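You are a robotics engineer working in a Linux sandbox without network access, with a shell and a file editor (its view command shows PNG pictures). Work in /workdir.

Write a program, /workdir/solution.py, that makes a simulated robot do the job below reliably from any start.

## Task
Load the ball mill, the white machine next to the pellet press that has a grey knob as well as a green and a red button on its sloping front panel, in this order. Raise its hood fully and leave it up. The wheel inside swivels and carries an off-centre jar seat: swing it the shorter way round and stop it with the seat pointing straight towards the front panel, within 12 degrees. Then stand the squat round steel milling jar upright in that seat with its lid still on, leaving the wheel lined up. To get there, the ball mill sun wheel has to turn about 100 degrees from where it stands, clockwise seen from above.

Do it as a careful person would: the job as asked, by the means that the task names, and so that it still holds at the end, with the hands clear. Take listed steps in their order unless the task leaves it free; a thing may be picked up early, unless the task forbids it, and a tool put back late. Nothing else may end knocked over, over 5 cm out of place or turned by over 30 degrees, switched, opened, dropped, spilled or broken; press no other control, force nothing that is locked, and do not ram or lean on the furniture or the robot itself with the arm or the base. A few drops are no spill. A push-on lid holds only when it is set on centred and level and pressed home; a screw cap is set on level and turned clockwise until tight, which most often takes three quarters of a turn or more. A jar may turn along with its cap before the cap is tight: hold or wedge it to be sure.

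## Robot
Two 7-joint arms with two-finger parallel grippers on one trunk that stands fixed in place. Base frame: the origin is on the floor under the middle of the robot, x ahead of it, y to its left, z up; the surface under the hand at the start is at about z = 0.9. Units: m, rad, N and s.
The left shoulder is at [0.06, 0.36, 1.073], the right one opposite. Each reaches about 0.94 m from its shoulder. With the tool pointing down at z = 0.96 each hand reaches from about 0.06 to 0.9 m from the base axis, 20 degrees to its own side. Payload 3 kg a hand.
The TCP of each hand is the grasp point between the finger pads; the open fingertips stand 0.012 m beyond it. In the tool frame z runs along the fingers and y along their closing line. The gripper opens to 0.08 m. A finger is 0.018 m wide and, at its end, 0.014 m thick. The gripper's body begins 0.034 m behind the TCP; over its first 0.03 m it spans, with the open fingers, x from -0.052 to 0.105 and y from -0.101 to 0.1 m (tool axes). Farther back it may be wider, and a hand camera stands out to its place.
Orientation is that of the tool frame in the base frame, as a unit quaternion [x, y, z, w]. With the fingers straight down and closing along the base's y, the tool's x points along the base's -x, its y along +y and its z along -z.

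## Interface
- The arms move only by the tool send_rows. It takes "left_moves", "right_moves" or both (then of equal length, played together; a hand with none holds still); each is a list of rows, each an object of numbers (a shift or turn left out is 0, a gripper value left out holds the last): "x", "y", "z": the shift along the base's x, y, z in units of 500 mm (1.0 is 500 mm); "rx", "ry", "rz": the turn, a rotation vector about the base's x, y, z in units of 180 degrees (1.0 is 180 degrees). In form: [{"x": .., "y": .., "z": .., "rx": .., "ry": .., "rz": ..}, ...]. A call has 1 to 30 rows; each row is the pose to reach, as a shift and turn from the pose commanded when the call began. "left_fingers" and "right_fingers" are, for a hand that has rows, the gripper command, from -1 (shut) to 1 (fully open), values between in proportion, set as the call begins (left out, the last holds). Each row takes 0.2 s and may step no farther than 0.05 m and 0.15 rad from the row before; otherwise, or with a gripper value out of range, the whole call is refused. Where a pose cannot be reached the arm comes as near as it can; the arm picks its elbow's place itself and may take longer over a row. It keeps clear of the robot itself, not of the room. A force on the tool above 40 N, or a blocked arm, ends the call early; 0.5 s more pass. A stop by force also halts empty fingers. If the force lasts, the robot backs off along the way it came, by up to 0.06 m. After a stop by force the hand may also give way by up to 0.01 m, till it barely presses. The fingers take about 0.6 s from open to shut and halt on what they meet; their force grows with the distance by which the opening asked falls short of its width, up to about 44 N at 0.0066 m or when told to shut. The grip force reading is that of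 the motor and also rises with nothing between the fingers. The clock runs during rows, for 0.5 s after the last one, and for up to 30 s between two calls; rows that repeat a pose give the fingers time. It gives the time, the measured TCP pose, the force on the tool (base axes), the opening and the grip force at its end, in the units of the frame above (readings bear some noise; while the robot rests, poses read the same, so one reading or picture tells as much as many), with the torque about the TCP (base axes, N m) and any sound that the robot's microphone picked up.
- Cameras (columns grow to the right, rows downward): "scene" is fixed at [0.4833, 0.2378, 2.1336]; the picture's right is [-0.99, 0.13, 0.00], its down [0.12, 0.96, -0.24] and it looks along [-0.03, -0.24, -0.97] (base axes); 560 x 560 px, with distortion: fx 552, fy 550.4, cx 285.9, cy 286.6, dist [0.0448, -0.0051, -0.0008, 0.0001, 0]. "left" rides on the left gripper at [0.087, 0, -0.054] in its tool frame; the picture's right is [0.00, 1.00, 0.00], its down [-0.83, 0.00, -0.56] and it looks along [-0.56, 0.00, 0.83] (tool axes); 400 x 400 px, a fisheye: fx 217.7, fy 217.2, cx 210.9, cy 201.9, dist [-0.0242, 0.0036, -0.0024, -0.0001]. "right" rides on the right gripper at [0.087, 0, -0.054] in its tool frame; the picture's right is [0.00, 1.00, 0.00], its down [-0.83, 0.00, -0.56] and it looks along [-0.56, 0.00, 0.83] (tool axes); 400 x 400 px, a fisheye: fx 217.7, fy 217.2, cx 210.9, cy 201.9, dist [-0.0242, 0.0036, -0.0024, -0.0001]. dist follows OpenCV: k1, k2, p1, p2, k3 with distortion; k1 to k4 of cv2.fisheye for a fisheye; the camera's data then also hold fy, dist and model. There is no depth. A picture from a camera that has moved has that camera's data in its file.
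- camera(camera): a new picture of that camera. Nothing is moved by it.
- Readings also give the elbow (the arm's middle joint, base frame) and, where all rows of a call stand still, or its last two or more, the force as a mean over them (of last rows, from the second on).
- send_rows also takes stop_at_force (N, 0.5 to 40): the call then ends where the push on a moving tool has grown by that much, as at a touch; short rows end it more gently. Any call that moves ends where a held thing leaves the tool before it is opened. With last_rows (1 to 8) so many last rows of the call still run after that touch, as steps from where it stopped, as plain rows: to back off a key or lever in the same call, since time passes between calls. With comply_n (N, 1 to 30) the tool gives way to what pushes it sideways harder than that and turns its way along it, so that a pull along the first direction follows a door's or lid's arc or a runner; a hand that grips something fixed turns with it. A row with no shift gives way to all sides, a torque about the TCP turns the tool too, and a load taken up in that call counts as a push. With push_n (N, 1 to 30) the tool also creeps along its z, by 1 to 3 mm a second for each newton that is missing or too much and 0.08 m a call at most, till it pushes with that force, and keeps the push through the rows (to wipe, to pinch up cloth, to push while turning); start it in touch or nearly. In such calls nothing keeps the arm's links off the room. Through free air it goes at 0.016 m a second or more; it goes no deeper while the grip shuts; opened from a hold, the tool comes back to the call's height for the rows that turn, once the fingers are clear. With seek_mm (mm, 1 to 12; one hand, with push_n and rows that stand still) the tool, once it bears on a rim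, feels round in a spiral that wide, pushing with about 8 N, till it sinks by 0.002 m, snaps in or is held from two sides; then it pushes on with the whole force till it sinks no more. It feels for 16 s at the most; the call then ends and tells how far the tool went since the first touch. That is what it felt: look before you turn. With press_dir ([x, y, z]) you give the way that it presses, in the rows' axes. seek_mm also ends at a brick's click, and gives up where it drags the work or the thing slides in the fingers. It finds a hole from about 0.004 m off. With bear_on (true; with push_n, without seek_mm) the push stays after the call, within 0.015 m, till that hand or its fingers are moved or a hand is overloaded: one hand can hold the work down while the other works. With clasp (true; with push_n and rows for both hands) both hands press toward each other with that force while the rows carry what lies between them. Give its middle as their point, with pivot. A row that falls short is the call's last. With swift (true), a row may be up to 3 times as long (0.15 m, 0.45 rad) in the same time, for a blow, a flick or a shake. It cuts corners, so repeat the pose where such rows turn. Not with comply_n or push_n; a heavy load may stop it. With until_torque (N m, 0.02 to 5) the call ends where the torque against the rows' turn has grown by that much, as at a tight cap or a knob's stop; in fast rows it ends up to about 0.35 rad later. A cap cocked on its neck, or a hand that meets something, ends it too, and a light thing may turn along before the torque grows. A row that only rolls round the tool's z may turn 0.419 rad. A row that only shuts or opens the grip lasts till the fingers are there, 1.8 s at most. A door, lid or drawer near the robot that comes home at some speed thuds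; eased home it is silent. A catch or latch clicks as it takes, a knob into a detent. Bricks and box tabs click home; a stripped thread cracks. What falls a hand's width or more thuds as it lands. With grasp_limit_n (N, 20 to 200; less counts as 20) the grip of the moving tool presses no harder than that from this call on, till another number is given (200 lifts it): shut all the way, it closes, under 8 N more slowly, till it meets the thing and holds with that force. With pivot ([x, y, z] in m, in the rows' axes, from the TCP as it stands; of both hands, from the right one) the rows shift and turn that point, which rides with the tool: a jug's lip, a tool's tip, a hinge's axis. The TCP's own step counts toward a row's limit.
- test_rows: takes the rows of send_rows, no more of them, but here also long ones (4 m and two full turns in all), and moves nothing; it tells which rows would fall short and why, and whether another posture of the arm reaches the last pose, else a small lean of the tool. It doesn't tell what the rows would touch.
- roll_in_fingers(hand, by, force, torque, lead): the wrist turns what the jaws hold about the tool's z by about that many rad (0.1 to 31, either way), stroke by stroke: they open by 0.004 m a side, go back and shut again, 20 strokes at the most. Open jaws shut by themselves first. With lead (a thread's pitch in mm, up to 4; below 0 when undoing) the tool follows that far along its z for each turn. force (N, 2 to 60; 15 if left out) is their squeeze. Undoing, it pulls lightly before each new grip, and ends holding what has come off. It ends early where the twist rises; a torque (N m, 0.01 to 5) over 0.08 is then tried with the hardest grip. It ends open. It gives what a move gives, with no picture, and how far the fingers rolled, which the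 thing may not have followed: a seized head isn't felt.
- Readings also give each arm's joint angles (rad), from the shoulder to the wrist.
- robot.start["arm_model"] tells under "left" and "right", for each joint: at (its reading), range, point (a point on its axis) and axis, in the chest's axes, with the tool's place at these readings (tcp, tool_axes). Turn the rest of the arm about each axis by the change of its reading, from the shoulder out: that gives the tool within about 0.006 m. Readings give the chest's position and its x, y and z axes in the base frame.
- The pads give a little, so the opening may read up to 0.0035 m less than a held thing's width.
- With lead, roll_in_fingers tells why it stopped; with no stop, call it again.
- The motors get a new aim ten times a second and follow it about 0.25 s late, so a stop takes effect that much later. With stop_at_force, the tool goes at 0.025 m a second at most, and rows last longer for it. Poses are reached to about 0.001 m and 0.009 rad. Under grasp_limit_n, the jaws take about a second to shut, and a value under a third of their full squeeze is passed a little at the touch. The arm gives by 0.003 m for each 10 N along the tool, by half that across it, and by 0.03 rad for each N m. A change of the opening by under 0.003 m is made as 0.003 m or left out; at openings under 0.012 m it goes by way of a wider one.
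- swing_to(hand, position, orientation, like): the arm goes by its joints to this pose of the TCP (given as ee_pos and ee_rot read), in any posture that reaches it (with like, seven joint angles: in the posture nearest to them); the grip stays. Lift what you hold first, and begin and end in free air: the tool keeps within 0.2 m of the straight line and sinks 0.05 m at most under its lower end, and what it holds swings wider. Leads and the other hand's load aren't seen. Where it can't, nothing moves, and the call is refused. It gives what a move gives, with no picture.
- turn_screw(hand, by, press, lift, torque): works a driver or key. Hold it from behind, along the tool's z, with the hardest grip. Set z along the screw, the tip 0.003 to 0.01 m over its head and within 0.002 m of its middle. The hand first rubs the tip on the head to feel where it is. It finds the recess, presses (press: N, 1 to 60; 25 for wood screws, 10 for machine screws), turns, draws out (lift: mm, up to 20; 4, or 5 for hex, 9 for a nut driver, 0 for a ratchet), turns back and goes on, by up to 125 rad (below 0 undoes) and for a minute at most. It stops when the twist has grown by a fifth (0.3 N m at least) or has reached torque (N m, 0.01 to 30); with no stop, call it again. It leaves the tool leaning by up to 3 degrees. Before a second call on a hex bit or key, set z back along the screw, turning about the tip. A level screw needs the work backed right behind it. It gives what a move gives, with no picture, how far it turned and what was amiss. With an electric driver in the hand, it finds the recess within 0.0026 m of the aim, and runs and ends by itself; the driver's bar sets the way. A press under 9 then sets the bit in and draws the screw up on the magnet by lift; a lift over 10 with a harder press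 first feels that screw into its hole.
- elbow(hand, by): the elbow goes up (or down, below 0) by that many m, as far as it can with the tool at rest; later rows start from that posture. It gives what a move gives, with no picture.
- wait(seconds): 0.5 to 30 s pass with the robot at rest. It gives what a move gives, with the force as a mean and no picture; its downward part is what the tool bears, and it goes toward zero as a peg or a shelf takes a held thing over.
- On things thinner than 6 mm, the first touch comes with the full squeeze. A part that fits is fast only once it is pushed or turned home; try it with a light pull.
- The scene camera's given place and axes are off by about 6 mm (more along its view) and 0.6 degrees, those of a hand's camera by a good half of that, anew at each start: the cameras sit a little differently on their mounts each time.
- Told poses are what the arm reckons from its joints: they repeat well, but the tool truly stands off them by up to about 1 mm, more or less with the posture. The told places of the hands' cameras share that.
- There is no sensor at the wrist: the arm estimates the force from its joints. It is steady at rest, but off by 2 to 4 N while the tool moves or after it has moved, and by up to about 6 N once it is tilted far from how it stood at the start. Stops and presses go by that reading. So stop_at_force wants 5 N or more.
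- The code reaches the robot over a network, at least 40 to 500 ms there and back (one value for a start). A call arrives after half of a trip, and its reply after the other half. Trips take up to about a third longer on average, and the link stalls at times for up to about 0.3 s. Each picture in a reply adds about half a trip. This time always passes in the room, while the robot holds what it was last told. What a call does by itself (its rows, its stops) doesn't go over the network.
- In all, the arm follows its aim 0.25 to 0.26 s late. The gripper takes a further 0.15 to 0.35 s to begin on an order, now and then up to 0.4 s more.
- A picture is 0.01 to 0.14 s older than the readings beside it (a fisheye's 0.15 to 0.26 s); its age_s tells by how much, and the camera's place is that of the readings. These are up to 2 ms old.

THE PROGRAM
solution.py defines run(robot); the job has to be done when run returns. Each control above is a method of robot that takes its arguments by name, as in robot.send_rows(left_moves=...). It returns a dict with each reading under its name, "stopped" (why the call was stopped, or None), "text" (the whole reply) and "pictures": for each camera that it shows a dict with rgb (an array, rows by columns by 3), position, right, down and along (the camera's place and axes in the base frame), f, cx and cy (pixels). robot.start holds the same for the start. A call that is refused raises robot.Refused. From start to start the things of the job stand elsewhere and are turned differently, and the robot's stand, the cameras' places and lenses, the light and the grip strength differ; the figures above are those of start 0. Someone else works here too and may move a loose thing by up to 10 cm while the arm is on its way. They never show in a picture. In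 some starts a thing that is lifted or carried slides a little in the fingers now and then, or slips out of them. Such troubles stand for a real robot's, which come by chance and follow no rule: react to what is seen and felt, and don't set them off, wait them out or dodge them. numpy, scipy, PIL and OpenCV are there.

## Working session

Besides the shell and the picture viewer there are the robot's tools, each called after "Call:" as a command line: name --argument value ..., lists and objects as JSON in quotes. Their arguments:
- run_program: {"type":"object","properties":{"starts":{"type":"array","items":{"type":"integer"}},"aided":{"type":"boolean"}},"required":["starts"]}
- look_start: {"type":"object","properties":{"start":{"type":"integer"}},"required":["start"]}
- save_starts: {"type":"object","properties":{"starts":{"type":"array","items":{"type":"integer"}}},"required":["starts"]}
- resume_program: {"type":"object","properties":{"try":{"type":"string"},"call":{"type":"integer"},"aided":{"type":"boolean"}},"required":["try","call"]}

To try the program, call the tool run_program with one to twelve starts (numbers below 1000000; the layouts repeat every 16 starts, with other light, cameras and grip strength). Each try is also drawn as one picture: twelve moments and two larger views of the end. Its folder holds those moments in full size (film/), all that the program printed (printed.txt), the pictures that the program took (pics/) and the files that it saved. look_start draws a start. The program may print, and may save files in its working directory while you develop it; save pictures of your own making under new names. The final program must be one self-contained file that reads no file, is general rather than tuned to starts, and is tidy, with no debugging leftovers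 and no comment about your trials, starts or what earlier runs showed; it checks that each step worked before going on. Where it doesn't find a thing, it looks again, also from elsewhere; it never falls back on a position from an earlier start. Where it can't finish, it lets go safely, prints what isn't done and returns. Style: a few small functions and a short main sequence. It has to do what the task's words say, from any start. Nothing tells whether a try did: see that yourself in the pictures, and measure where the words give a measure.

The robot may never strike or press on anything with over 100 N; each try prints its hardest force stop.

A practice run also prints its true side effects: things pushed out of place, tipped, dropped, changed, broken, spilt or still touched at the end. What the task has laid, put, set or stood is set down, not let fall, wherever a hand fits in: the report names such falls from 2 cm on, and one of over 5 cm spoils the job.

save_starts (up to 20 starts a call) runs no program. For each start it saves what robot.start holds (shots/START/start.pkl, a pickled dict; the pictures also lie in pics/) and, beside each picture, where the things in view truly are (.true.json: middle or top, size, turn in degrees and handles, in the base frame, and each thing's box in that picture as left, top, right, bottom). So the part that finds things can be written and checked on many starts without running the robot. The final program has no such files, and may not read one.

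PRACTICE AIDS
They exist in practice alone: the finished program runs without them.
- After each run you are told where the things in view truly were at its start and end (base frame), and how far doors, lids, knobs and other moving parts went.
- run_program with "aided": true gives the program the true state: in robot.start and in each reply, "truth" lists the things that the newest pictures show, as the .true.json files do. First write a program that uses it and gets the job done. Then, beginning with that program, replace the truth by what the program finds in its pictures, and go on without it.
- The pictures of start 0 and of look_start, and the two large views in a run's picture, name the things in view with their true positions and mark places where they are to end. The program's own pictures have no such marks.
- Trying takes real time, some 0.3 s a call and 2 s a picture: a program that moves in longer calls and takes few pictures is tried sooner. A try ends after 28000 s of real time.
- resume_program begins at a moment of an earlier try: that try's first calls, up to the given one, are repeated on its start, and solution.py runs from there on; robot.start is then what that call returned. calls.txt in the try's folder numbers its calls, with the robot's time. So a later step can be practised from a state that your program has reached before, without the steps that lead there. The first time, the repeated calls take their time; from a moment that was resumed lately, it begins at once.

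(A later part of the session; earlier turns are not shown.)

```bash
cd /workdir && cat src/a_see.py
```

```text
"""Load the ball mill: raise its hood, line the wheel up, stand the milling jar in the seat.

Lengths are in metres and angles in degrees. Things are found by laying their outlines over the pictures.
"""
from typing import NamedTuple

import cv2
import numpy as np
from scipy.optimize import least_squares
from scipy.spatial.transform import Rotation

BENCH = 0.9
UP = np.array([0.0, 0.0, 1.0])

# The mill in its own frame: origin on the floor under the wheel's axis, x from the front panel to the hinge.
WHEEL_RADIUS, WHEEL_TOP = 0.14, 1.09
SEAT_OFFSET, SEAT_BORE, SEAT_RADIUS, SEAT_TOP = 0.07, 0.034, 0.044, 1.13
WEIGHT_OFFSET, WEIGHT_RADIUS, WEIGHT_TOP = 0.08, 0.035, 1.115
CHAMBER_FLOOR = (-0.177, 0.188, 0.177, 1.07)  # front, back, half width, height
HOOD_RIM, HOOD_TOP = (-0.188, 0.198, 0.187, 1.105), (-0.188, 0.198, 0.187, 1.2)
HINGE = np.array([0.208, 0.0, 1.105])
HANDLE = np.array([-0.222, 0.0, 1.15])
HOOD_BALANCED, HOOD_OPEN = 74, 100
HOUSING = [(-0.205, 0.22, 0.2, 1.105), (-0.265, 0.22, 0.2, 1.045), (-0.285, 0.22, 0.2, 0.98)]

# The jar, measured from the middle of its foot.
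JAR_RADIUS, LID_RADIUS, LID_UNDERSIDE, JAR_HEIGHT = 0.032, 0.035, 0.053, 0.07

# The robot in tool axes. Balls (x, y, z, radius) stand for the hand, and for the wrist of a left arm.
FULL_OPENING, FINGERTIP = 0.08, 0.012
WRIST, ARM_LENGTH = np.array([0.088, 0.0, -0.207]), 0.71
HAND_BALLS = np.array([(0, y, z, 0.03) for y in np.linspace(-0.075, 0.075, 7) for z in (-0.062, -0.09)]
                      + [(0, 0.045, 0, 0.012), (0, -0.045, 0, 0.012), (-0.033, 0, -0.06, 0.02),
                         (-0.033, 0, -0.08, 0.02), (0.087, 0, -0.058, 0.025), (0, 0, -0.14, 0.047)])
WRIST_BALLS = np.array([(0.088, 0, -0.207, 0.06), (0.088, -0.075, -0.207, 0.06), (0.19, 0, -0.25, 0.065)])

GRIP_HEIGHT = 0.0445  # the pads end just under the lid, which overhangs them
CARRY_HEIGHT = SEAT_TOP + GRIP_HEIGHT + 0.015
VIEW_HEIGHT = 1.2


class Trouble(Exception):
    """The job cannot go on."""


# ---------------------------------------------------------------- geometry

def turn(axis, angle):
    return Rotation.from_euler(axis, angle, degrees=True).as_matrix()


def tool(yaw, pitch=90.0, roll=0.0):
    """Tool axes with the fingers `pitch` below level; with no roll the camera is on the robot's side."""
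    return turn('z', yaw) @ turn('y', pitch - 90) @ turn('z', roll) @ np.diag([-1.0, 1.0, -1.0])


def dashes(points):
    """An outline is an array of short dashes, each a point on an edge and one just beside it."""
    return np.stack([points, points + 0.01 * np.gradient(points, axis=0, edge_order=2)], axis=1)


def circle(centre, radius, count=48, span=(0, 360)):
    a = np.radians(np.linspace(*span, count))
    return dashes(np.asarray(centre) + radius * np.stack([np.cos(a), np.sin(a), 0 * a], axis=1))


def rectangle(front, back, half, z):
    corners = np.array([[front, -half, z], [front, half, z], [back, half, z], [back, -half, z]])
    return np.vstack([dashes(np.linspace(corners[i - 1], corners[i], 26)[1:-1]) for i in range(4)])


class Mill(NamedTuple):
    x: float
    y: float
    yaw: float
    wheel: float  # how far the seat points anticlockwise of the front panel

    def place(self, points):
        return np.asarray(points) @ turn('z', self.yaw).T + [self.x, self.y, 0]

    def local(self, points):
        return (np.asarray(points) - [self.x, self.y, 0]) @ turn('z', self.yaw)

    def on_wheel(self, points):
        return self.place(np.asarray(points) @ turn('z', self.wheel).T)

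    def on_hood(self, points, angle):
        return self.place(HINGE + (np.asarray(points) - HINGE) @ turn('y', angle).T)

    def seat(self, z):
        return self.on_wheel([-SEAT_OFFSET, 0, z])

    def distance(self, points):
        """How far the points are from the housing."""
        p = self.local(points)
        return np.min([np.linalg.norm(p - np.clip(p, [front, -half, 0], [back, half, top]), axis=-1)
                       for front, back, half, top in HOUSING], axis=0)

    def outline(self):
        seat = [-SEAT_OFFSET, 0, SEAT_TOP]
        wheel = [circle([0, 0, WHEEL_TOP], WHEEL_RADIUS, 72), circle(seat, SEAT_BORE), circle(seat, SEAT_RADIUS),
                 circle([WEIGHT_OFFSET, 0, WEIGHT_TOP], WEIGHT_RADIUS)]
        return np.vstack([self.on_wheel(np.vstack(wheel)), self.place(rectangle(*CHAMBER_FLOOR))])


def grid(centre, reach, step):
    """Points of a level square round `centre`."""
    a = np.arange(-reach, reach + step / 2, step)
    return centre + np.stack(np.meshgrid(a, a, [0.0]), axis=-1).reshape(-1, 3)


# ---------------------------------------------------------------- vision

def remount(picture, error):
    """The picture with its camera shifted and turned by `error` (six numbers, camera axes)."""
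    axes = np.array([picture['right'], picture['down'], picture['along']])
    right, down, along = Rotation.from_rotvec(error[3:]).as_matrix() @ axes
    return dict(picture, position=picture['position'] + error[:3] @ axes, right=right, down=down, along=along)


def project(picture, points):
    """Pixels of base frame points, as column + 1j * row."""
    q = (points - picture['position']) @ np.array([picture['right'], picture['down'], picture['along']]).T
    side, depth, k = q[..., 0] + 1j * q[..., 1], q[..., 2], picture['dist']
    if picture['model'] == 'fisheye':
        angle = np.arctan2(abs(side), depth)
        p = side / (abs(side) + 1e-12) * angle * np.polyval([*k[::-1], 1], angle ** 2)
    else:
        p = side / depth
        p = p * np.polyval([k[4], k[1], k[0], 1], abs(p) ** 2)
    return picture['f'] * p.real + picture['cx'] + 1j * (picture['fy'] * p.imag + picture['cy'])


def trace(picture, outline):
    """Pixels of an outline, its unit normals there, and which of them the camera can see."""
    ends = project(picture, outline)
    pixels, along = ends[..., 0], ends[..., 1] - ends[..., 0]
    height, width = picture['rgb'].shape[:2]
    seen = (pixels.real > 4) & (pixels.real < width - 5) & (pixels.imag > 4) & (pixels.imag < height - 5)
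    if picture['model'] == 'fisheye':  # the lens's dark rim and the gripper's body hide the rest
        off = (pixels - picture['cx'] - 1j * picture['cy']) / picture['f']
        seen &= (abs(off) < 0.98) & (off.imag < 0.68 - 0.2 * off.real ** 2)
    return pixels, 1j * along / (abs(along) + 1e-12), seen


def sample(image, pixels):
    return image[np.clip(np.rint(pixels.imag).astype(int), 0, image.shape[0] - 1),
                 np.clip(np.rint(pixels.real).astype(int), 0, image.shape[1] - 1)]


def agreement(picture, outlines):
    """For each outline, how much of it lies on edges that run its way: 1 for all, about 0 for none."""
    image = cv2.GaussianBlur(picture['rgb'].astype(np.float32), (0, 0), 1.0)
    slope = (cv2.Sobel(image, -1, 1, 0) + 1j * cv2.Sobel(image, -1, 0, 1)) / 8
    field = (slope ** 2).sum(2) / ((abs(slope) ** 2).sum(2) + 12)
    scores = []
    for start in range(0, len(outlines), 2000):
        pixels, normals, seen = trace(picture, np.asarray(outlines[start:start + 2000]))
        scores.append(((sample(field, pixels) / (normals ** 2 + 1e-12)).real * seen).mean(1))
    return np.concatenate(scores)


def best_match(picture, candidates, outline_of):
    scores = agreement(picture, [outline_of(candidate) for candidate in candidates])
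    return candidates[scores.argmax()], scores.max()


def nearest_edges(picture, outline, reach):
    """The strongest edge within `reach` pixels of each dash, the dash's normal, and whether there is one."""
    pixels, normals, seen = trace(picture, outline)
    image = cv2.GaussianBlur(picture['rgb'].astype(np.float32), (0, 0), 0.7)
    offsets = np.arange(-reach - 1, reach + 1.01, 0.25)
    profile = 0
    for aside in (-1.5j, 0, 1.5j):
        at = (pixels[:, None] + normals[:, None] * (offsets + aside)).astype(np.complex64)
        profile = profile + cv2.remap(image, at.real.copy(), at.imag.copy(), cv2.INTER_CUBIC) / 3
    contrast = np.linalg.norm(profile[:, 4:] - profile[:, :-4], axis=2)
    peak = contrast.argmax(1)
    found = seen & (peak > 0) & (peak < contrast.shape[1] - 1) & (contrast.max(1) > 4)
    return pixels + normals * offsets[peak + 2], normals, found


def refine(pictures, outline_of, guess, spread, calibrate=False):
    """Fit an outline's parameters, and if asked the camera's mounting error, to the pictures' edges."""
    count = len(guess)
    guess, spread = np.r_[guess, np.zeros(6)], np.r_[spread, [0.003] * 3, [0.005] * 3]
    free = count + 6 * calibrate

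    def unpack(steps):
        values = guess + spread * np.r_[steps, np.zeros(len(guess) - free)]
        return values[:count], values[count:]

    def misfit(steps):
        values, error = unpack(steps)
        points = outline_of(values)[:, 0]
        return np.concatenate([((project(remount(picture, error), points) - at) / normals).real[found]
                               for picture, (at, normals, found) in zip(pictures, edges)] + [0.3 * steps])

    steps = np.zeros(free)
    for reach in (8, 6, 4, 3, 2, 2):
        values, error = unpack(steps)
        edges = [nearest_edges(remount(picture, error), outline_of(values), reach) for picture in pictures]
        steps = least_squares(misfit, steps, loss='soft_l1', f_scale=0.5).x
    return unpack(steps)


def colours(picture, points):
    return sample(picture['rgb'], project(picture, points)).astype(float)


def spot_wheel(picture, mill):
    """The mill with its wheel turned as the brass counterweight opposite the seat shows, or None."""
    weight = grid(np.array([WEIGHT_OFFSET, 0, WEIGHT_TOP]), 0.03, 0.005)
    mills = [mill._replace(wheel=angle) for angle in range(-180, 180)]
    red, green, blue = colours(picture, np.array([m.on_wheel(weight) for m in mills])).transpose(2, 0, 1)
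    brass = (np.minimum(red, green) > 1.5 * blue + 10).mean(1)
    return mills[brass.argmax()] if brass.max() > 0.4 else None


def spot_mill(picture, near, reach):
    """The mill with its wheel's axis within `reach` of `near`, or None."""
    rim = circle([0, 0, WHEEL_TOP], WHEEL_RADIUS)
    (x, y, _), score = best_match(picture, grid(np.array([*near, 0]), reach, 0.004), lambda spot: rim + spot)
    yaw, _ = best_match(picture, range(-40, 41), lambda a: Mill(x, y, a, 0).place(rectangle(*CHAMBER_FLOOR)))
    return spot_wheel(picture, Mill(x, y, yaw, 0)) if score > 0.4 else None


def spot_jar(picture, mill, near, reach):
    """The foot of the jar that stands on the bench within `reach` of `near`, or None."""
    spots = grid(np.array([*near[:2], BENCH]), reach, min(0.004, reach / 15))
    spots = spots[mill.distance(spots) > JAR_RADIUS / 2]
    lid = circle(JAR_HEIGHT * UP, LID_RADIUS, 40)
    foot, score = best_match(picture, spots, lambda spot: lid + spot)
    if score < 0.68:
        return None
    (x, y), _ = refine([picture], lambda xy: lid + [*xy, BENCH], foot[:2], [0.005, 0.005])
    return np.array([x, y, BENCH])


def spot_clutter(picture, near):
    """Where coloured things, such as the rack of tubes, stand round `near`."""
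    points = grid(np.array([*near[:2], BENCH + 0.09]), 0.2, 0.008)
    rgb = colours(picture, points)
    return points[rgb.max(1) > 2 * rgb.min(1) + 25]
```

```bash
cd /workdir && cat src/b_act.py && cat src/z_log.py && cat mk.sh && ls runs dev
```

```text
# ---------------------------------------------------------------- arms

class Arm:
    """One arm with its gripper and camera."""

    def __init__(self, robot, side):
        self.robot, self.side, self.reply = robot, side, robot.start
        self.outward = 1 if side == 'left' else -1
        self.shoulder = np.add(robot.start['chest position'], robot.start['arm_model'][side]['point'][1])
        self.camera_error = np.zeros(6)

    def read(self, name):
        return np.array(self.reply[f'{self.side}_{name}'])

    @property
    def position(self):
        return self.read('ee_pos')

    @property
    def axes(self):
        return Rotation.from_quat(self.read('ee_rot')).as_matrix()

    def heading(self, position):
        away = position - self.shoulder
        return np.degrees(np.arctan2(away[1], away[0]))

    def reaches(self, position, pitch=90.0):
        wrist = position + tool(self.heading(position), pitch) @ WRIST
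        return np.linalg.norm(wrist - self.shoulder) < ARM_LENGTH

    def within_reach(self, position):
        """The position, drawn in towards the shoulder as far as a hand that points down needs."""
        while not self.reaches(position):
            position = position - turn('z', self.heading(position)) @ [0.005, 0, 0]
        return position

    def follow(self, poses, fingers=None, **options):
        """Play one row for each (position, axes); True if nothing stopped the arm."""
        rows = [np.r_[(position - self.position) / 0.5, Rotation.from_matrix(axes @ self.axes.T).as_rotvec() / np.pi]
                for position, axes in poses]
        options[f'{self.side}_moves'] = [dict(zip(('x', 'y', 'z', 'rx', 'ry', 'rz'), row.tolist())) for row in rows]
        if fingers is not None:
            options[f'{self.side}_fingers'] = 2 * fingers / FULL_OPENING - 1
        self.reply = self.robot.send_rows(**options)
        if self.reply['stopped']:
            print(self.reply['stopped'])
        return not self.reply['stopped']

    def try_move(self, position, axes=None, step=0.04, **options):
        """Go straight to a pose; True if nothing stopped the arm."""
        axes = self.axes if axes is None else axes
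        for _ in range(6):
            shift, spin = position - self.position, Rotation.from_matrix(axes @ self.axes.T).as_rotvec()
            count = int(max(np.linalg.norm(shift) / step, np.linalg.norm(spin) / 0.12)) + 1
            poses = [(self.position + shift * part, Rotation.from_rotvec(spin * part).as_matrix() @ self.axes)
                     for part in np.arange(1, count + 1)[:25] / count]
            if not self.follow(poses, **options):
                return False
            if count == len(poses):
                return True
        return False

    def move(self, position, axes=None, **options):
        if not self.try_move(position, axes, **options):
            raise Trouble(f'the {self.side} arm was stopped on its way')

    def rise(self, height, **options):
        self.move(self.within_reach(np.r_[self.position[:2], max(height, self.position[2])]), **options)

    def grip(self, opening, **options):
        """Drive the fingers to `opening` and return the width at which they stop."""
        self.follow([(self.position, self.axes)] * 4, fingers=opening, **options)
        return self.read('gripper_width')

    def raw_picture(self):
        self.reply = self.robot.wait(seconds=0.5)
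        return self.robot.camera(camera=self.side)['pictures'][self.side]

    def look(self):
        return remount(self.raw_picture(), self.camera_error)

    def look_down(self, position, turned=0.0):
        position = self.within_reach(position)
        self.move(position, tool(self.heading(position) + turned), fingers=FULL_OPENING)
        return self.look()

    def park(self):
        """Lift the hand and draw it back to its own side, out of the scene camera's way."""
        spot = self.shoulder + [0.25, 0.18 * self.outward, 0.33]
        self.rise(spot[2] - 0.04 if self.reaches(self.position * [1, 1, 0] + spot[2] * UP) else VIEW_HEIGHT)
        self.move(spot, tool(0), fingers=FULL_OPENING)


def pictures_of(robot, arm, spots):
    """The scene camera's picture, then the hand camera's from each spot, for as long as more are wanted."""
    yield robot.camera(camera='scene')['pictures']['scene']
    for spot in spots:
        yield arm.look_down(np.array(spot))


# ---------------------------------------------------------------- finding the mill

def find_mill(robot, arm):
    for picture in pictures_of(robot, arm, [(0.45, 0.2, 1.42), (0.45, 0.0, 1.42), (0.55, 0.1, 1.36)]):
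        mill = spot_mill(picture, (0.65, 0.1), 0.35)
        if mill:
            arm.move(mill.place([-0.2, 0, 1.36]), tool(0))
            mill = spot_mill(arm.look_down(mill.place([-0.085, 0, 1.26])), mill[:2], 0.05)
        if mill:
            return survey(arm, mill, 1.26)
    raise Trouble('the ball mill was not found')


def survey(arm, mill, height=VIEW_HEIGHT):
    """Measure the mill with the hand turned three ways, which also calibrates the hand's camera."""
    spot = arm.within_reach(mill.place([-0.085, 0, height]))
    for turns in ((75, -75, 0), (-50, 50, 15)):
        pictures = []
        for turned in turns:
            arm.move(spot, tool(arm.heading(spot) + turned), fingers=FULL_OPENING)
            pictures.append(arm.raw_picture())
        guess = spot_wheel(remount(pictures[-1], arm.camera_error), mill) or mill
        values, error = refine(pictures, lambda v: Mill(*v).outline(), guess, [0.01, 0.01, 3, 6], calibrate=True)
        found = Mill(*values)
        if min(agreement(remount(picture, error), [found.outline()])[0] for picture in pictures) > 0.35:
            arm.camera_error = error
            return found
    raise Trouble('the wheel could not be measured')


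# ---------------------------------------------------------------- the hood

def hood_angle(arm, mill):
    """How far the hood is open, seen from in front of the space that it sweeps."""
    arm.move(mill.place([-0.26, 0, 1.36]), tool(mill.yaw, 35), fingers=0)
    box = np.vstack([rectangle(*HOOD_RIM), rectangle(*HOOD_TOP)])
    angle, score = best_match(arm.look(), np.arange(0, HOOD_OPEN + 4, 0.5), lambda a: mill.on_hood(box, a))
    print(f'hood at {angle:.1f} degrees {score:.2f}')
    return angle


def lift_by_handle(arm, mill, start):
    """Take the hood by its bar and lift it to where it balances, or as near to that as the arm reaches."""
    def pitch(angle):
        return 35 - 20 * angle / HOOD_BALANCED

    def pose(angle, back=0.0):
        axes = tool(mill.yaw, pitch(angle), -90)
        return mill.on_hood(HANDLE, angle) - back * axes[:, 2], axes

    arm.move(*pose(start, 0.07), fingers=0.04)
    if arm.try_move(*pose(start), step=0.01) and 0.005 < arm.grip(0, grasp_limit_n=20) < 0.015:
        end = max(a for a in range(HOOD_BALANCED + 1) if arm.reaches(pose(a)[0], pitch(a)))
        arm.follow([pose(a) for a in np.linspace(start, end, 31)[1:]])
    arm.grip(0.035)
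    arm.move(arm.position - 0.07 * arm.axes[:, 2], step=0.02)


def push_hood(arm, mill, start):
    """The handle goes out of reach, so ease the hood to its stop with the fingertips on its side's rim."""
    rim = np.array([0.0, HOOD_RIM[2] - 0.004, HOOD_RIM[3]])

    def pose(angle):
        axes = tool(mill.yaw, 20)
        return mill.on_hood(rim, angle) - 0.018 * axes[:, 2], axes

    arm.move(*pose(start - 12), fingers=0)
    arm.move(*pose(start - 4), step=0.01)
    arm.follow([pose(a) for a in np.linspace(start - 4, HOOD_OPEN + 0.5, 31)[1:]])
    arm.move(arm.position - 0.05 * arm.axes[:, 2])


def raise_hood(arm, mill):
    for _ in range(6):
        angle = hood_angle(arm, mill)
        if angle > HOOD_OPEN - 2.5:
            return
        (lift_by_handle if angle < 50 else push_hood)(arm, mill, angle)
    raise Trouble('the hood would not go all the way up')


# ---------------------------------------------------------------- the wheel

def swing_wheel(arm, mill):
    """Put the fingertips into the seat and lead it round to the front by the shorter way."""
    def pose(angle, height=SEAT_TOP - 0.004):
        return mill._replace(wheel=angle).seat(height), tool(mill.yaw - 10, 75)

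    start = (mill.wheel + 180) % 360 - 180
    arm.move(*pose(start, SEAT_TOP + 0.04), fingers=0.028)
    if arm.try_move(*pose(start), step=0.005, stop_at_force=8):
        play = 4 * np.sign(start)
        arm.follow([pose(a) for a in np.linspace(start, -play, 26)[1:]] + [pose(-play)] * 2 + [pose(0)])
    arm.rise(VIEW_HEIGHT, step=0.02)


def line_up_wheel(arm, mill):
    for _ in range(4):
        swing_wheel(arm, mill)
        mill = survey(arm, mill)
        print(f'seat {mill.wheel:.1f} degrees off the front')
        if abs(mill.wheel) < 5:
            return mill
    raise Trouble('the wheel would not line up')


# ---------------------------------------------------------------- the jar

def find_jar(robot, arm, mill):
    """The jar's foot and the clutter round it."""
    middle = mill.place([-0.1, -0.25, 0])
    spots = [mill.place([x, y, 1.3]) for x, y in ((-0.25, -0.3), (-0.2, -0.45), (-0.3, -0.1), (-0.1, -0.3))]
    for picture in pictures_of(robot, arm, spots):
        jar = spot_jar(picture, mill, middle, 0.36)
        if jar is not None:
            return jar, spot_clutter(picture, jar)
    raise Trouble('the jar was not found standing on the bench')


def clearance(arm, foot, yaw, mill, clutter):
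    """The least gap round the hand and wrist when they hold a jar at `foot`."""
    grasp = foot + GRIP_HEIGHT * UP
    balls = np.vstack([grasp + HAND_BALLS[:, :3] @ tool(yaw).T,
                       grasp + WRIST_BALLS[:, :3] * [1, arm.outward, 1] @ tool(arm.heading(foot)).T])
    gaps = mill.distance(balls)
    if len(clutter):
        offsets = balls[:, None] - clutter
        offsets[..., 2] = np.maximum(offsets[..., 2] - 0.035, 0)
        gaps = np.minimum(gaps, np.linalg.norm(offsets, axis=2).min(1))
    return (gaps - np.r_[HAND_BALLS[:, 3], WRIST_BALLS[:, 3]]).min()


def best_grasp(arm, foot, mill, clutter):
    """The gap and the hand's yaw for the roomiest grasp at `foot`; plenty of room counts as 0.03."""
    if not arm.reaches(foot + 0.17 * UP):
        return -1.0, 0.0
    yaws = arm.heading(foot) + np.array(sorted(range(-100, 101, 5), key=abs))
    gaps = [min(clearance(arm, foot, yaw, mill, clutter), 0.03) for yaw in yaws]
    return max(gaps), yaws[np.argmax(gaps)]


def choose_arm(arms, jar, mill, clutter):
    """An arm that can take the jar, if possible one that also reaches the seat."""
    def merit(arm):
        gap, _ = best_grasp(arm, jar, mill, clutter)
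        return gap > 0.002, arm.reaches(mill.seat(CARRY_HEIGHT)), min(gap, 0.012)
    return max(arms, key=merit)


def holds_jar(arm):
    return abs(arm.read('gripper_width') - 2 * JAR_RADIUS + 0.0005) < 0.0035


def pick_jar(arm, jar, mill):
    """Take the jar by its body, just under the lid, and lift it; False if it was not where it had been."""
    picture = arm.look_down(jar * [1, 1, 0] + (VIEW_HEIGHT + 0.03) * UP)
    jar = spot_jar(picture, mill, jar, 0.14)
    if jar is None:
        return False
    gap, yaw = best_grasp(arm, jar, mill, spot_clutter(picture, jar))
    print('grasp', arm.side, jar, gap, yaw)
    if gap < 0:
        return False
    arm.move(arm.within_reach(jar + 0.27 * UP), tool(yaw))
    arm.move(jar + 0.15 * UP)
    jar = spot_jar(arm.look(), mill, jar, 0.02)
    print('close', jar)
    if jar is None:
        return False
    arm.move(jar + 0.11 * UP, tool(yaw))
    if not arm.try_move(jar + GRIP_HEIGHT * UP, tool(yaw), step=0.004, stop_at_force=8):
        return False
    arm.grip(0, grasp_limit_n=200)
    if not holds_jar(arm):
        arm.grip(FULL_OPENING)
        return False
    return (arm.try_move(jar + 0.17 * UP, step=0.015)
            and arm.try_move(arm.within_reach(jar * [1, 1, 0] + CARRY_HEIGHT * UP), step=0.02) and holds_jar(arm))


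def set_aside(arm, other, mill, clutter):
    """Stand the jar on the bench in front of the mill, where the other arm can take it."""
    spots = [mill.place([-0.345, y, BENCH]) for y in np.arange(-0.3, -0.1, 0.02)]
    foot = max(spots, key=lambda spot: min(best_grasp(a, spot, mill, clutter)[0] for a in (arm, other)))
    axes = tool(best_grasp(arm, foot, mill, clutter)[1])
    if arm.try_move(foot * [1, 1, 0] + CARRY_HEIGHT * UP, axes, step=0.02) and arm.try_move(foot + 0.07 * UP, step=0.02):
        arm.try_move(foot + (GRIP_HEIGHT - 0.001) * UP, axes, step=0.002, stop_at_force=12)
    arm.grip(FULL_OPENING)


def seat_jar(arm, mill):
    seat = mill.seat(CARRY_HEIGHT)
    axes = tool(arm.heading(seat))
    if not arm.try_move(seat, axes, step=0.02):
        return False
    arm.move(seat, axes)
    arm.look()
    arm.move(mill.seat(SEAT_TOP + GRIP_HEIGHT + 0.004), axes, step=0.004)
    arm.look()
    ok = arm.try_move(mill.seat(SEAT_TOP + FINGERTIP + 0.0015), axes, step=0.0015, stop_at_force=8)
    arm.look()
    if ok:
        arm.grip(FULL_OPENING)
    return ok


def load_jar(robot, arms, mill):
    left, right = arms
    surveyed = {left: mill}
    for _ in range(6):
        left.park()
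        jar, clutter = find_jar(robot, right, mill)
        arm = choose_arm(arms, jar, mill, clutter)
        if arm not in surveyed:
            surveyed[arm] = survey(arm, mill)
        mill = surveyed[arm]
        if pick_jar(arm, jar, mill):
            if not arm.reaches(mill.seat(CARRY_HEIGHT)):
                set_aside(arm, left if arm is right else right, mill, clutter)
            elif seat_jar(arm, mill):
                arm.rise(VIEW_HEIGHT + 0.04, step=0.02)
                arm.look()
                arm.park()
                return
        arm.park()
    raise Trouble('the jar could not be stood in the seat')


def run(robot):
    arms = left, right = Arm(robot, 'left'), Arm(robot, 'right')
    try:
        for arm in arms:
            arm.park()
        mill = find_mill(robot, left)
        print(mill, left.camera_error)
        raise_hood(left, mill)
        mill = line_up_wheel(left, mill)
        print(mill, left.camera_error)
        load_jar(robot, arms, mill)
    except (Trouble, robot.Refused) as trouble:
        print('Not done:', trouble)


_run = run
class _Spy:
    def __init__(s, robot):
        s.r, s.start, s.Refused, s.log = robot, robot.start, robot.Refused, []
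    def __getattr__(s, name):
        def call(**kw):
            out = getattr(s.r, name)(**kw)
            rec = {k: v for k, v in out.items() if k != 'pictures'}
            rec['call'], rec['kw'] = name, kw
            s.log.append(rec)
            return out
        return call
def run(robot):
    import pickle, builtins
    np.set_printoptions(precision=4, suppress=True, linewidth=200)
    spy = _Spy(robot); lines = []
    globals()['print'] = lambda *a: lines.append(f'[{len(spy.log)}] ' + ' '.join(map(str, a)))
    try: _run(spy)
    finally:
        pickle.dump(spy.log, open('log.pkl', 'wb'))
        open('notes.txt', 'w').write('\n'.join(lines) + '\n')
#!/bin/sh
cd /workdir
if [ "$1" = final ]; then cat src/a_see.py src/b_act.py > solution.py; else cat src/a_see.py src/b_act.py src/z_log.py > solution.py; fi
python3 -c "import ast;ast.parse(open('solution.py').read())"
dev:
a.png
b.png
cam.py
e1.py
e2.py
e3.py
e4.py
e5.py
fitlib.py
g1.py
g2.py
g3.py
g4.py
g5.py
k1.py
kin.py
lib.py
m0.png
m1.png
m2.png
m3.png
mont.py
t1.py
truth.py

runs:
002_start1
003_start0
004_start6
005_start6
006_start6
007_start6
```

```bash
cd /workdir && ./mk.sh && cat dev/truth.py dev/cam.py dev/mont.py; ls runs/007_start6
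```

```text
import json,pickle,glob
def truth(s):
    T={}
    for c in('scene','left','right'):
        for t in json.load(open(f'/workdir/shots/{s}/pics/000_{c}.true.json'))['things']:
            T.setdefault(t['name'],t)
    return T
def start(s): return pickle.load(open(f'/workdir/shots/{s}/start.pkl','rb'))
import numpy as np, json, cv2
from PIL import Image
def load(f):
    f=f.replace('.png','')
    d=json.load(open(f+'.json')); d={k:(np.array(v) if isinstance(v,list) else v) for k,v in d.items()}
    d['rgb']=np.array(Image.open(f+'.png').convert('RGB')); return d
def project(pic, P):
    q=(np.asarray(P,float)-pic['position'])@np.array([pic['right'],pic['down'],pic['along']]).T
    k=pic['dist']
    if pic['model']=='fisheye':
        r=np.hypot(q[...,0],q[...,1])+1e-12; t=np.arctan2(r,q[...,2])
        s=t*(1+k[0]*t**2+k[1]*t**4+k[2]*t**6+k[3]*t**8)/r
        x,y=q[...,0]*s,q[...,1]*s
    else:
        a,b=q[...,0]/q[...,2],q[...,1]/q[...,2]; r2=a*a+b*b
        s=1+k[0]*r2+k[1]*r2**2+k[4]*r2**3
        x=a*s+2*k[2]*a*b+k[3]*(r2+2*a*a); y=b*s+k[2]*(r2+2*b*b)+2*k[3]*a*b
    return np.stack([pic['f']*x+pic['cx'],pic['fy']*y+pic['cy']],-1)
def ray(pic,uv):
    K=np.array([[pic['f'],0,pic['cx']],[0,pic['fy'],pic['cy']],[0,0,1]])
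    uv=np.array(uv,float).reshape(-1,1,2)
    n=(cv2.fisheye.undistortPoints(uv,K,pic['dist']) if pic['model']=='fisheye' else cv2.undistortPoints(uv,K,pic['dist'])).reshape(-1,2)
    d=np.c_[n,np.ones(len(n))]@np.array([pic['right'],pic['down'],pic['along']])
    return d/np.linalg.norm(d,axis=1,keepdims=True)
def onplane(pic,uv,axis,val):
    d=ray(pic,uv); return pic['position']+d*((val-pic['position'][axis])/d[:,axis])[:,None]
def circ(c,r,n=72):
    a=np.linspace(0,2*np.pi,n); return np.c_[c[0]+r*np.cos(a),c[1]+r*np.sin(a),np.full(n,c[2])]
def seg(a,b,n=30): return np.linspace(a,b,n)
def overlay(pic,curves,S=3,gain=1.0):
    im=cv2.resize(np.clip(pic['rgb']*gain,0,255).astype(np.uint8),None,fx=S,fy=S,interpolation=cv2.INTER_CUBIC)
    for c in curves:
        for u in (project(pic,c)+0.5)*S-0.5: cv2.circle(im,(int(round(u[0]*16)),int(round(u[1]*16))),14,(255,0,0),-1,cv2.LINE_AA,4)
    return im
def ortho(pic,o,ex,ey,w,h,res):
    o,ex,ey=map(lambda v:np.array(v,float),(o,ex,ey))
    X,Y=np.meshgrid(np.arange(0,w,res),np.arange(0,h,res))
    uv=project(pic,o+X[...,None]*ex+Y[...,None]*ey).astype(np.float32)
    return cv2.remap(pic['rgb'],uv[...,0],uv[...,1],cv2.INTER_CUBIC)
def save(f,im): Image.fromarray(im).save(f)
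def tri(obs):
    A=np.zeros((3,3));b=np.zeros(3);L=[]
    for pic,uv in obs:
        d=ray(pic,uv)[0];M=np.eye(3)-np.outer(d,d);A+=M;b+=M@pic['position'];L.append((M,pic['position']))
    x=np.linalg.solve(A,b); return x,[round(float(np.linalg.norm(M@(x-p))),4) for M,p in L]
import sys
from PIL import Image, ImageDraw
def mont(out,files,cols=3,size=500):
    rows=(len(files)+cols-1)//cols
    im=Image.new('RGB',(cols*size,rows*size))
    for i,f in enumerate(files):
        a=Image.open(f).convert('RGB').resize((size,size),Image.LANCZOS); ImageDraw.Draw(a).text((3,3),f[-32:],fill=(255,255,0))
        im.paste(a,((i%cols)*size,(i//cols)*size))
    im.save(out)
if __name__=='__main__': mont(sys.argv[1],sys.argv[4:],int(sys.argv[2]),int(sys.argv[3]))
calls.txt
film
film.png
pics
printed.txt
solution.py
```

Call:
run_program --starts '[0]' --aided true

```text
start 0: the program ran to its end; ended at 248 s after 116 calls; force stops 0; side effects: mill jar/cap was pushed out of place; mill jar/cap came off; mill jar/cap was dropped, not set down; picture: runs/010_start0/film.png
truly, at the start (base frame, m): ball mill hood middle [0.614, 0.13, 1.164], turned to -0.0 degrees (shut 0.0, open 100.0); ball mill sun wheel middle [0.61, 0.132, 1.086], turned to 100.0 degrees (shut 0.0, open 360.0); milling jar middle [0.31, -0.203, 0.926], turned -90.0 degrees; ball mill jar seat top [0.622, 0.061, 1.09], turned 10.0 degrees; pellet press pump lever middle [0.561, 0.539, 1.185], turned to -0.0 degrees (shut 0.0, open 38.0); powder jar middle [0.777, -0.297, 1.585], turned -103.0 degrees; sealed slurry tube cap middle [0.38, -0.368, 1.012], turned -90.0 degrees; roller mixer front roller middle [0.682, -0.352, 0.97], turned to 0.0 degrees (shut 0.0, open 360.0);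 sealed slurry tube cap middle [0.38, -0.418, 1.012], turned -90.0 degrees; ball mill power switch middle [0.36, 0.28, 1.026], turned to -0.0 degrees (shut 0.0, open 36.0); roller mixer rear roller middle [0.718, -0.352, 0.97], turned to 0.0 degrees (shut 0.0, open 360.0); sealed slurry tube cap middle [0.38, -0.468, 1.012], turned -90.0 degrees; roller mixer motor switch middle [0.599, -0.215, 0.967], turned to -0.0 degrees (shut 0.0, open 36.0); bench centrifuge power switch middle [0.454, -0.62, 1.046], turned to -0.0 degrees (shut 0.0, open 36.0); roller mixer middle [0.699, -0.32, 0.955], turned -90.0 degrees; pellet press guard door middle [0.494, 0.703, 1.143], turned to 0.0 degrees (shut 0.0, open 110.0)
truly, at the end (base frame, m): ball mill hood middle [0.912, 0.13, 1.296], turned to 100.0 degrees (shut 0.0, open 100.0); ball mill sun wheel middle [0.612, 0.13, 1.086], turned to 1.4 degrees (shut 0.0, open 360.0); milling jar middle [0.337, -0.183, 0.927], turned -91.0 degrees; ball mill jar seat top [0.54, 0.128, 1.09], turned -89.0 degrees; pellet press pump lever middle [0.561, 0.539, 1.185], turned to -0.0 degrees (shut 0.0, open 38.0); bench centrifuge power switch middle [0.454, -0.62, 1.046], turned to -0.0 degrees (shut 0.0, open 36.0); sealed slurry tube cap middle [0.38, -0.468, 1.012], turned -90.0 degrees; sealed slurry tube cap middle [0.38, -0.418, 1.012], turned -90.0 degrees; sealed slurry tube cap middle [0.38, -0.368, 1.012], turned -90.0 degrees; bench centrifuge start button middle [0.449, -0.72, 1.016], slid to -0.0 (shut 0.0, open 0.003)
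truly, parts that move: ball mill hood turns from 0 (shut) to 100 (open) degrees: -0 at the start, -0 to 100 on the way, 100 at the end; ball mill sun wheel turns from 0 (shut) to 360 (open) degrees: 100 at the start, 1.4 to 100 on the way, 1.4 at the end; pellet press pump lever turns from 0 (shut) to 38 (open) degrees: -0 at the start, -0 to -0 on the way, -0 at the end; roller mixer front roller turns from 0 (shut) to 360 (open) degrees: 0 at the start, 0 to 0 on the way, 0 at the end; ball mill power switch turns from 0 (shut) to 36 (open) degrees: -0 at the start, -0 to -0 on the way, -0 at the end; roller mixer rear roller turns from 0 (shut) to 360 (open) degrees: 0 at the start, 0 to 0 on the way, 0 at the end; roller mixer motor switch turns from 0 (shut) to 36 (open) degrees: -0 at the start, -0 to -0 on the way, -0 at the end; bench centrifuge power switch turns from 0 (shut) to 36 (open) degrees: -0 at the start, -0 to -0 on the way, -0 at the end
```

```bash
cd /workdir && cat runs/010_start0/notes.txt; ls runs/010_start0 runs/010_start0/pics | head -80; cat runs/010_start0/calls.txt | cut -c1-160 | tail -70
```

```text
[18] Mill(x=np.float64(0.610043337126992), y=np.float64(0.12886118164010016), yaw=np.float64(0.10610891835657266), wheel=np.float64(100.30300953498755)) [ 0.0028 -0.0009 -0.0018  0.0028  0.0017  0.0073]
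[21] hood at 0.0 degrees 0.60
[30] hood at 73.0 degrees 0.69
[37] hood at 103.0 degrees 0.80
[50] seat 1.3 degrees off the front
[50] Mill(x=np.float64(0.6100119534527307), y=np.float64(0.12859491266243642), yaw=np.float64(-0.1676065081706377), wheel=np.float64(1.2623412238224647)) [ 0.0028 -0.0009 -0.0015  0.0009  0.0021  0.0038]
[56] grasp left [ 0.3087 -0.2032  0.9   ] 0.03 -66.18136293856791
[60] close [ 0.3094 -0.2035  0.9   ]
[116] Not done: the jar could not be stood in the seat
runs/010_start0:
calls.txt
film
film.png
log.pkl
notes.txt
pics
printed.txt
solution.py

runs/010_start0/pics:
000_left.json
000_left.png
000_right.json
000_right.png
000_scene.json
000_scene.png
006_scene.json
006_scene.png
011_left.json
011_left.png
015_left.json
015_left.png
019_left.json
019_left.png
023_left.json
023_left.png
027_left.json
027_left.png
040_left.json
040_left.png
050_left.json
050_left.png
060_left.json
060_left.png
064_left.json
064_left.png
068_left.json
068_left.png
072_scene.json
072_scene.png
076_left.json
076_left.png
080_left.json
080_left.png
093_scene.json
093_scene.png
096_right.json
096_right.png
100_right.json
100_right.png
103_right.json
103_right.png
107_right.json
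107_right.png
112_scene.json
112_scene.png
115_right.json
115_right.png
121_scene.json
121_scene.png
124_right.json
124_right.png
130_scene.json
130_scene.png
133_right.json
133_right.png
139_scene.json
139_scene.png
142_right.json
142_right.png
47 112.4 s camera
48 115.7 s send_rows
49 117.2 s wait
50 117.6 s camera
51 120.0 s send_rows
52 124.2 s send_rows
53 124.6 s camera
54 130.5 s send_rows
55 132.0 s wait
56 132.4 s camera
57 134.7 s send_rows
58 136.4 s send_rows
59 137.9 s wait
60 138.3 s camera
61 139.7 s send_rows
62 144.0 s send_rows
63 146.1 s send_rows
64 148.8 s send_rows
65 151.7 s send_rows
66 152.8 s send_rows
67 157.8 s send_rows
68 158.9 s send_rows
69 160.1 s send_rows
70 160.4 s camera
71 165.6 s send_rows
72 167.0 s wait
73 167.5 s camera
74 173.0 s send_rows
75 174.3 s wait
76 174.8 s camera
77 178.1 s send_rows
78 179.5 s wait
79 179.9 s camera
80 183.7 s send_rows
81 185.2 s wait
82 185.6 s camera
83 187.8 s send_rows
84 191.1 s send_rows
85 192.2 s send_rows
86 193.3 s send_rows
87 193.8 s camera
88 197.7 s send_rows
89 199.1 s wait
90 199.6 s camera
91 201.6 s send_rows
92 204.9 s send_rows
93 206.1 s send_rows
94 207.2 s send_rows
95 207.6 s camera
96 211.4 s send_rows
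97 212.9 s wait
98 213.3 s camera
99 216.1 s send_rows
100 219.4 s send_rows
101 220.6 s send_rows
102 221.7 s send_rows
103 222.2 s camera
104 226.1 s send_rows
105 227.5 s wait
106 228.1 s camera
107 230.1 s send_rows
108 233.5 s send_rows
109 234.8 s send_rows
110 235.9 s send_rows
111 236.4 s camera
112 240.2 s send_rows
113 241.6 s wait
114 242.0 s camera
115 243.9 s send_rows
116 247.6 s send_rows
```

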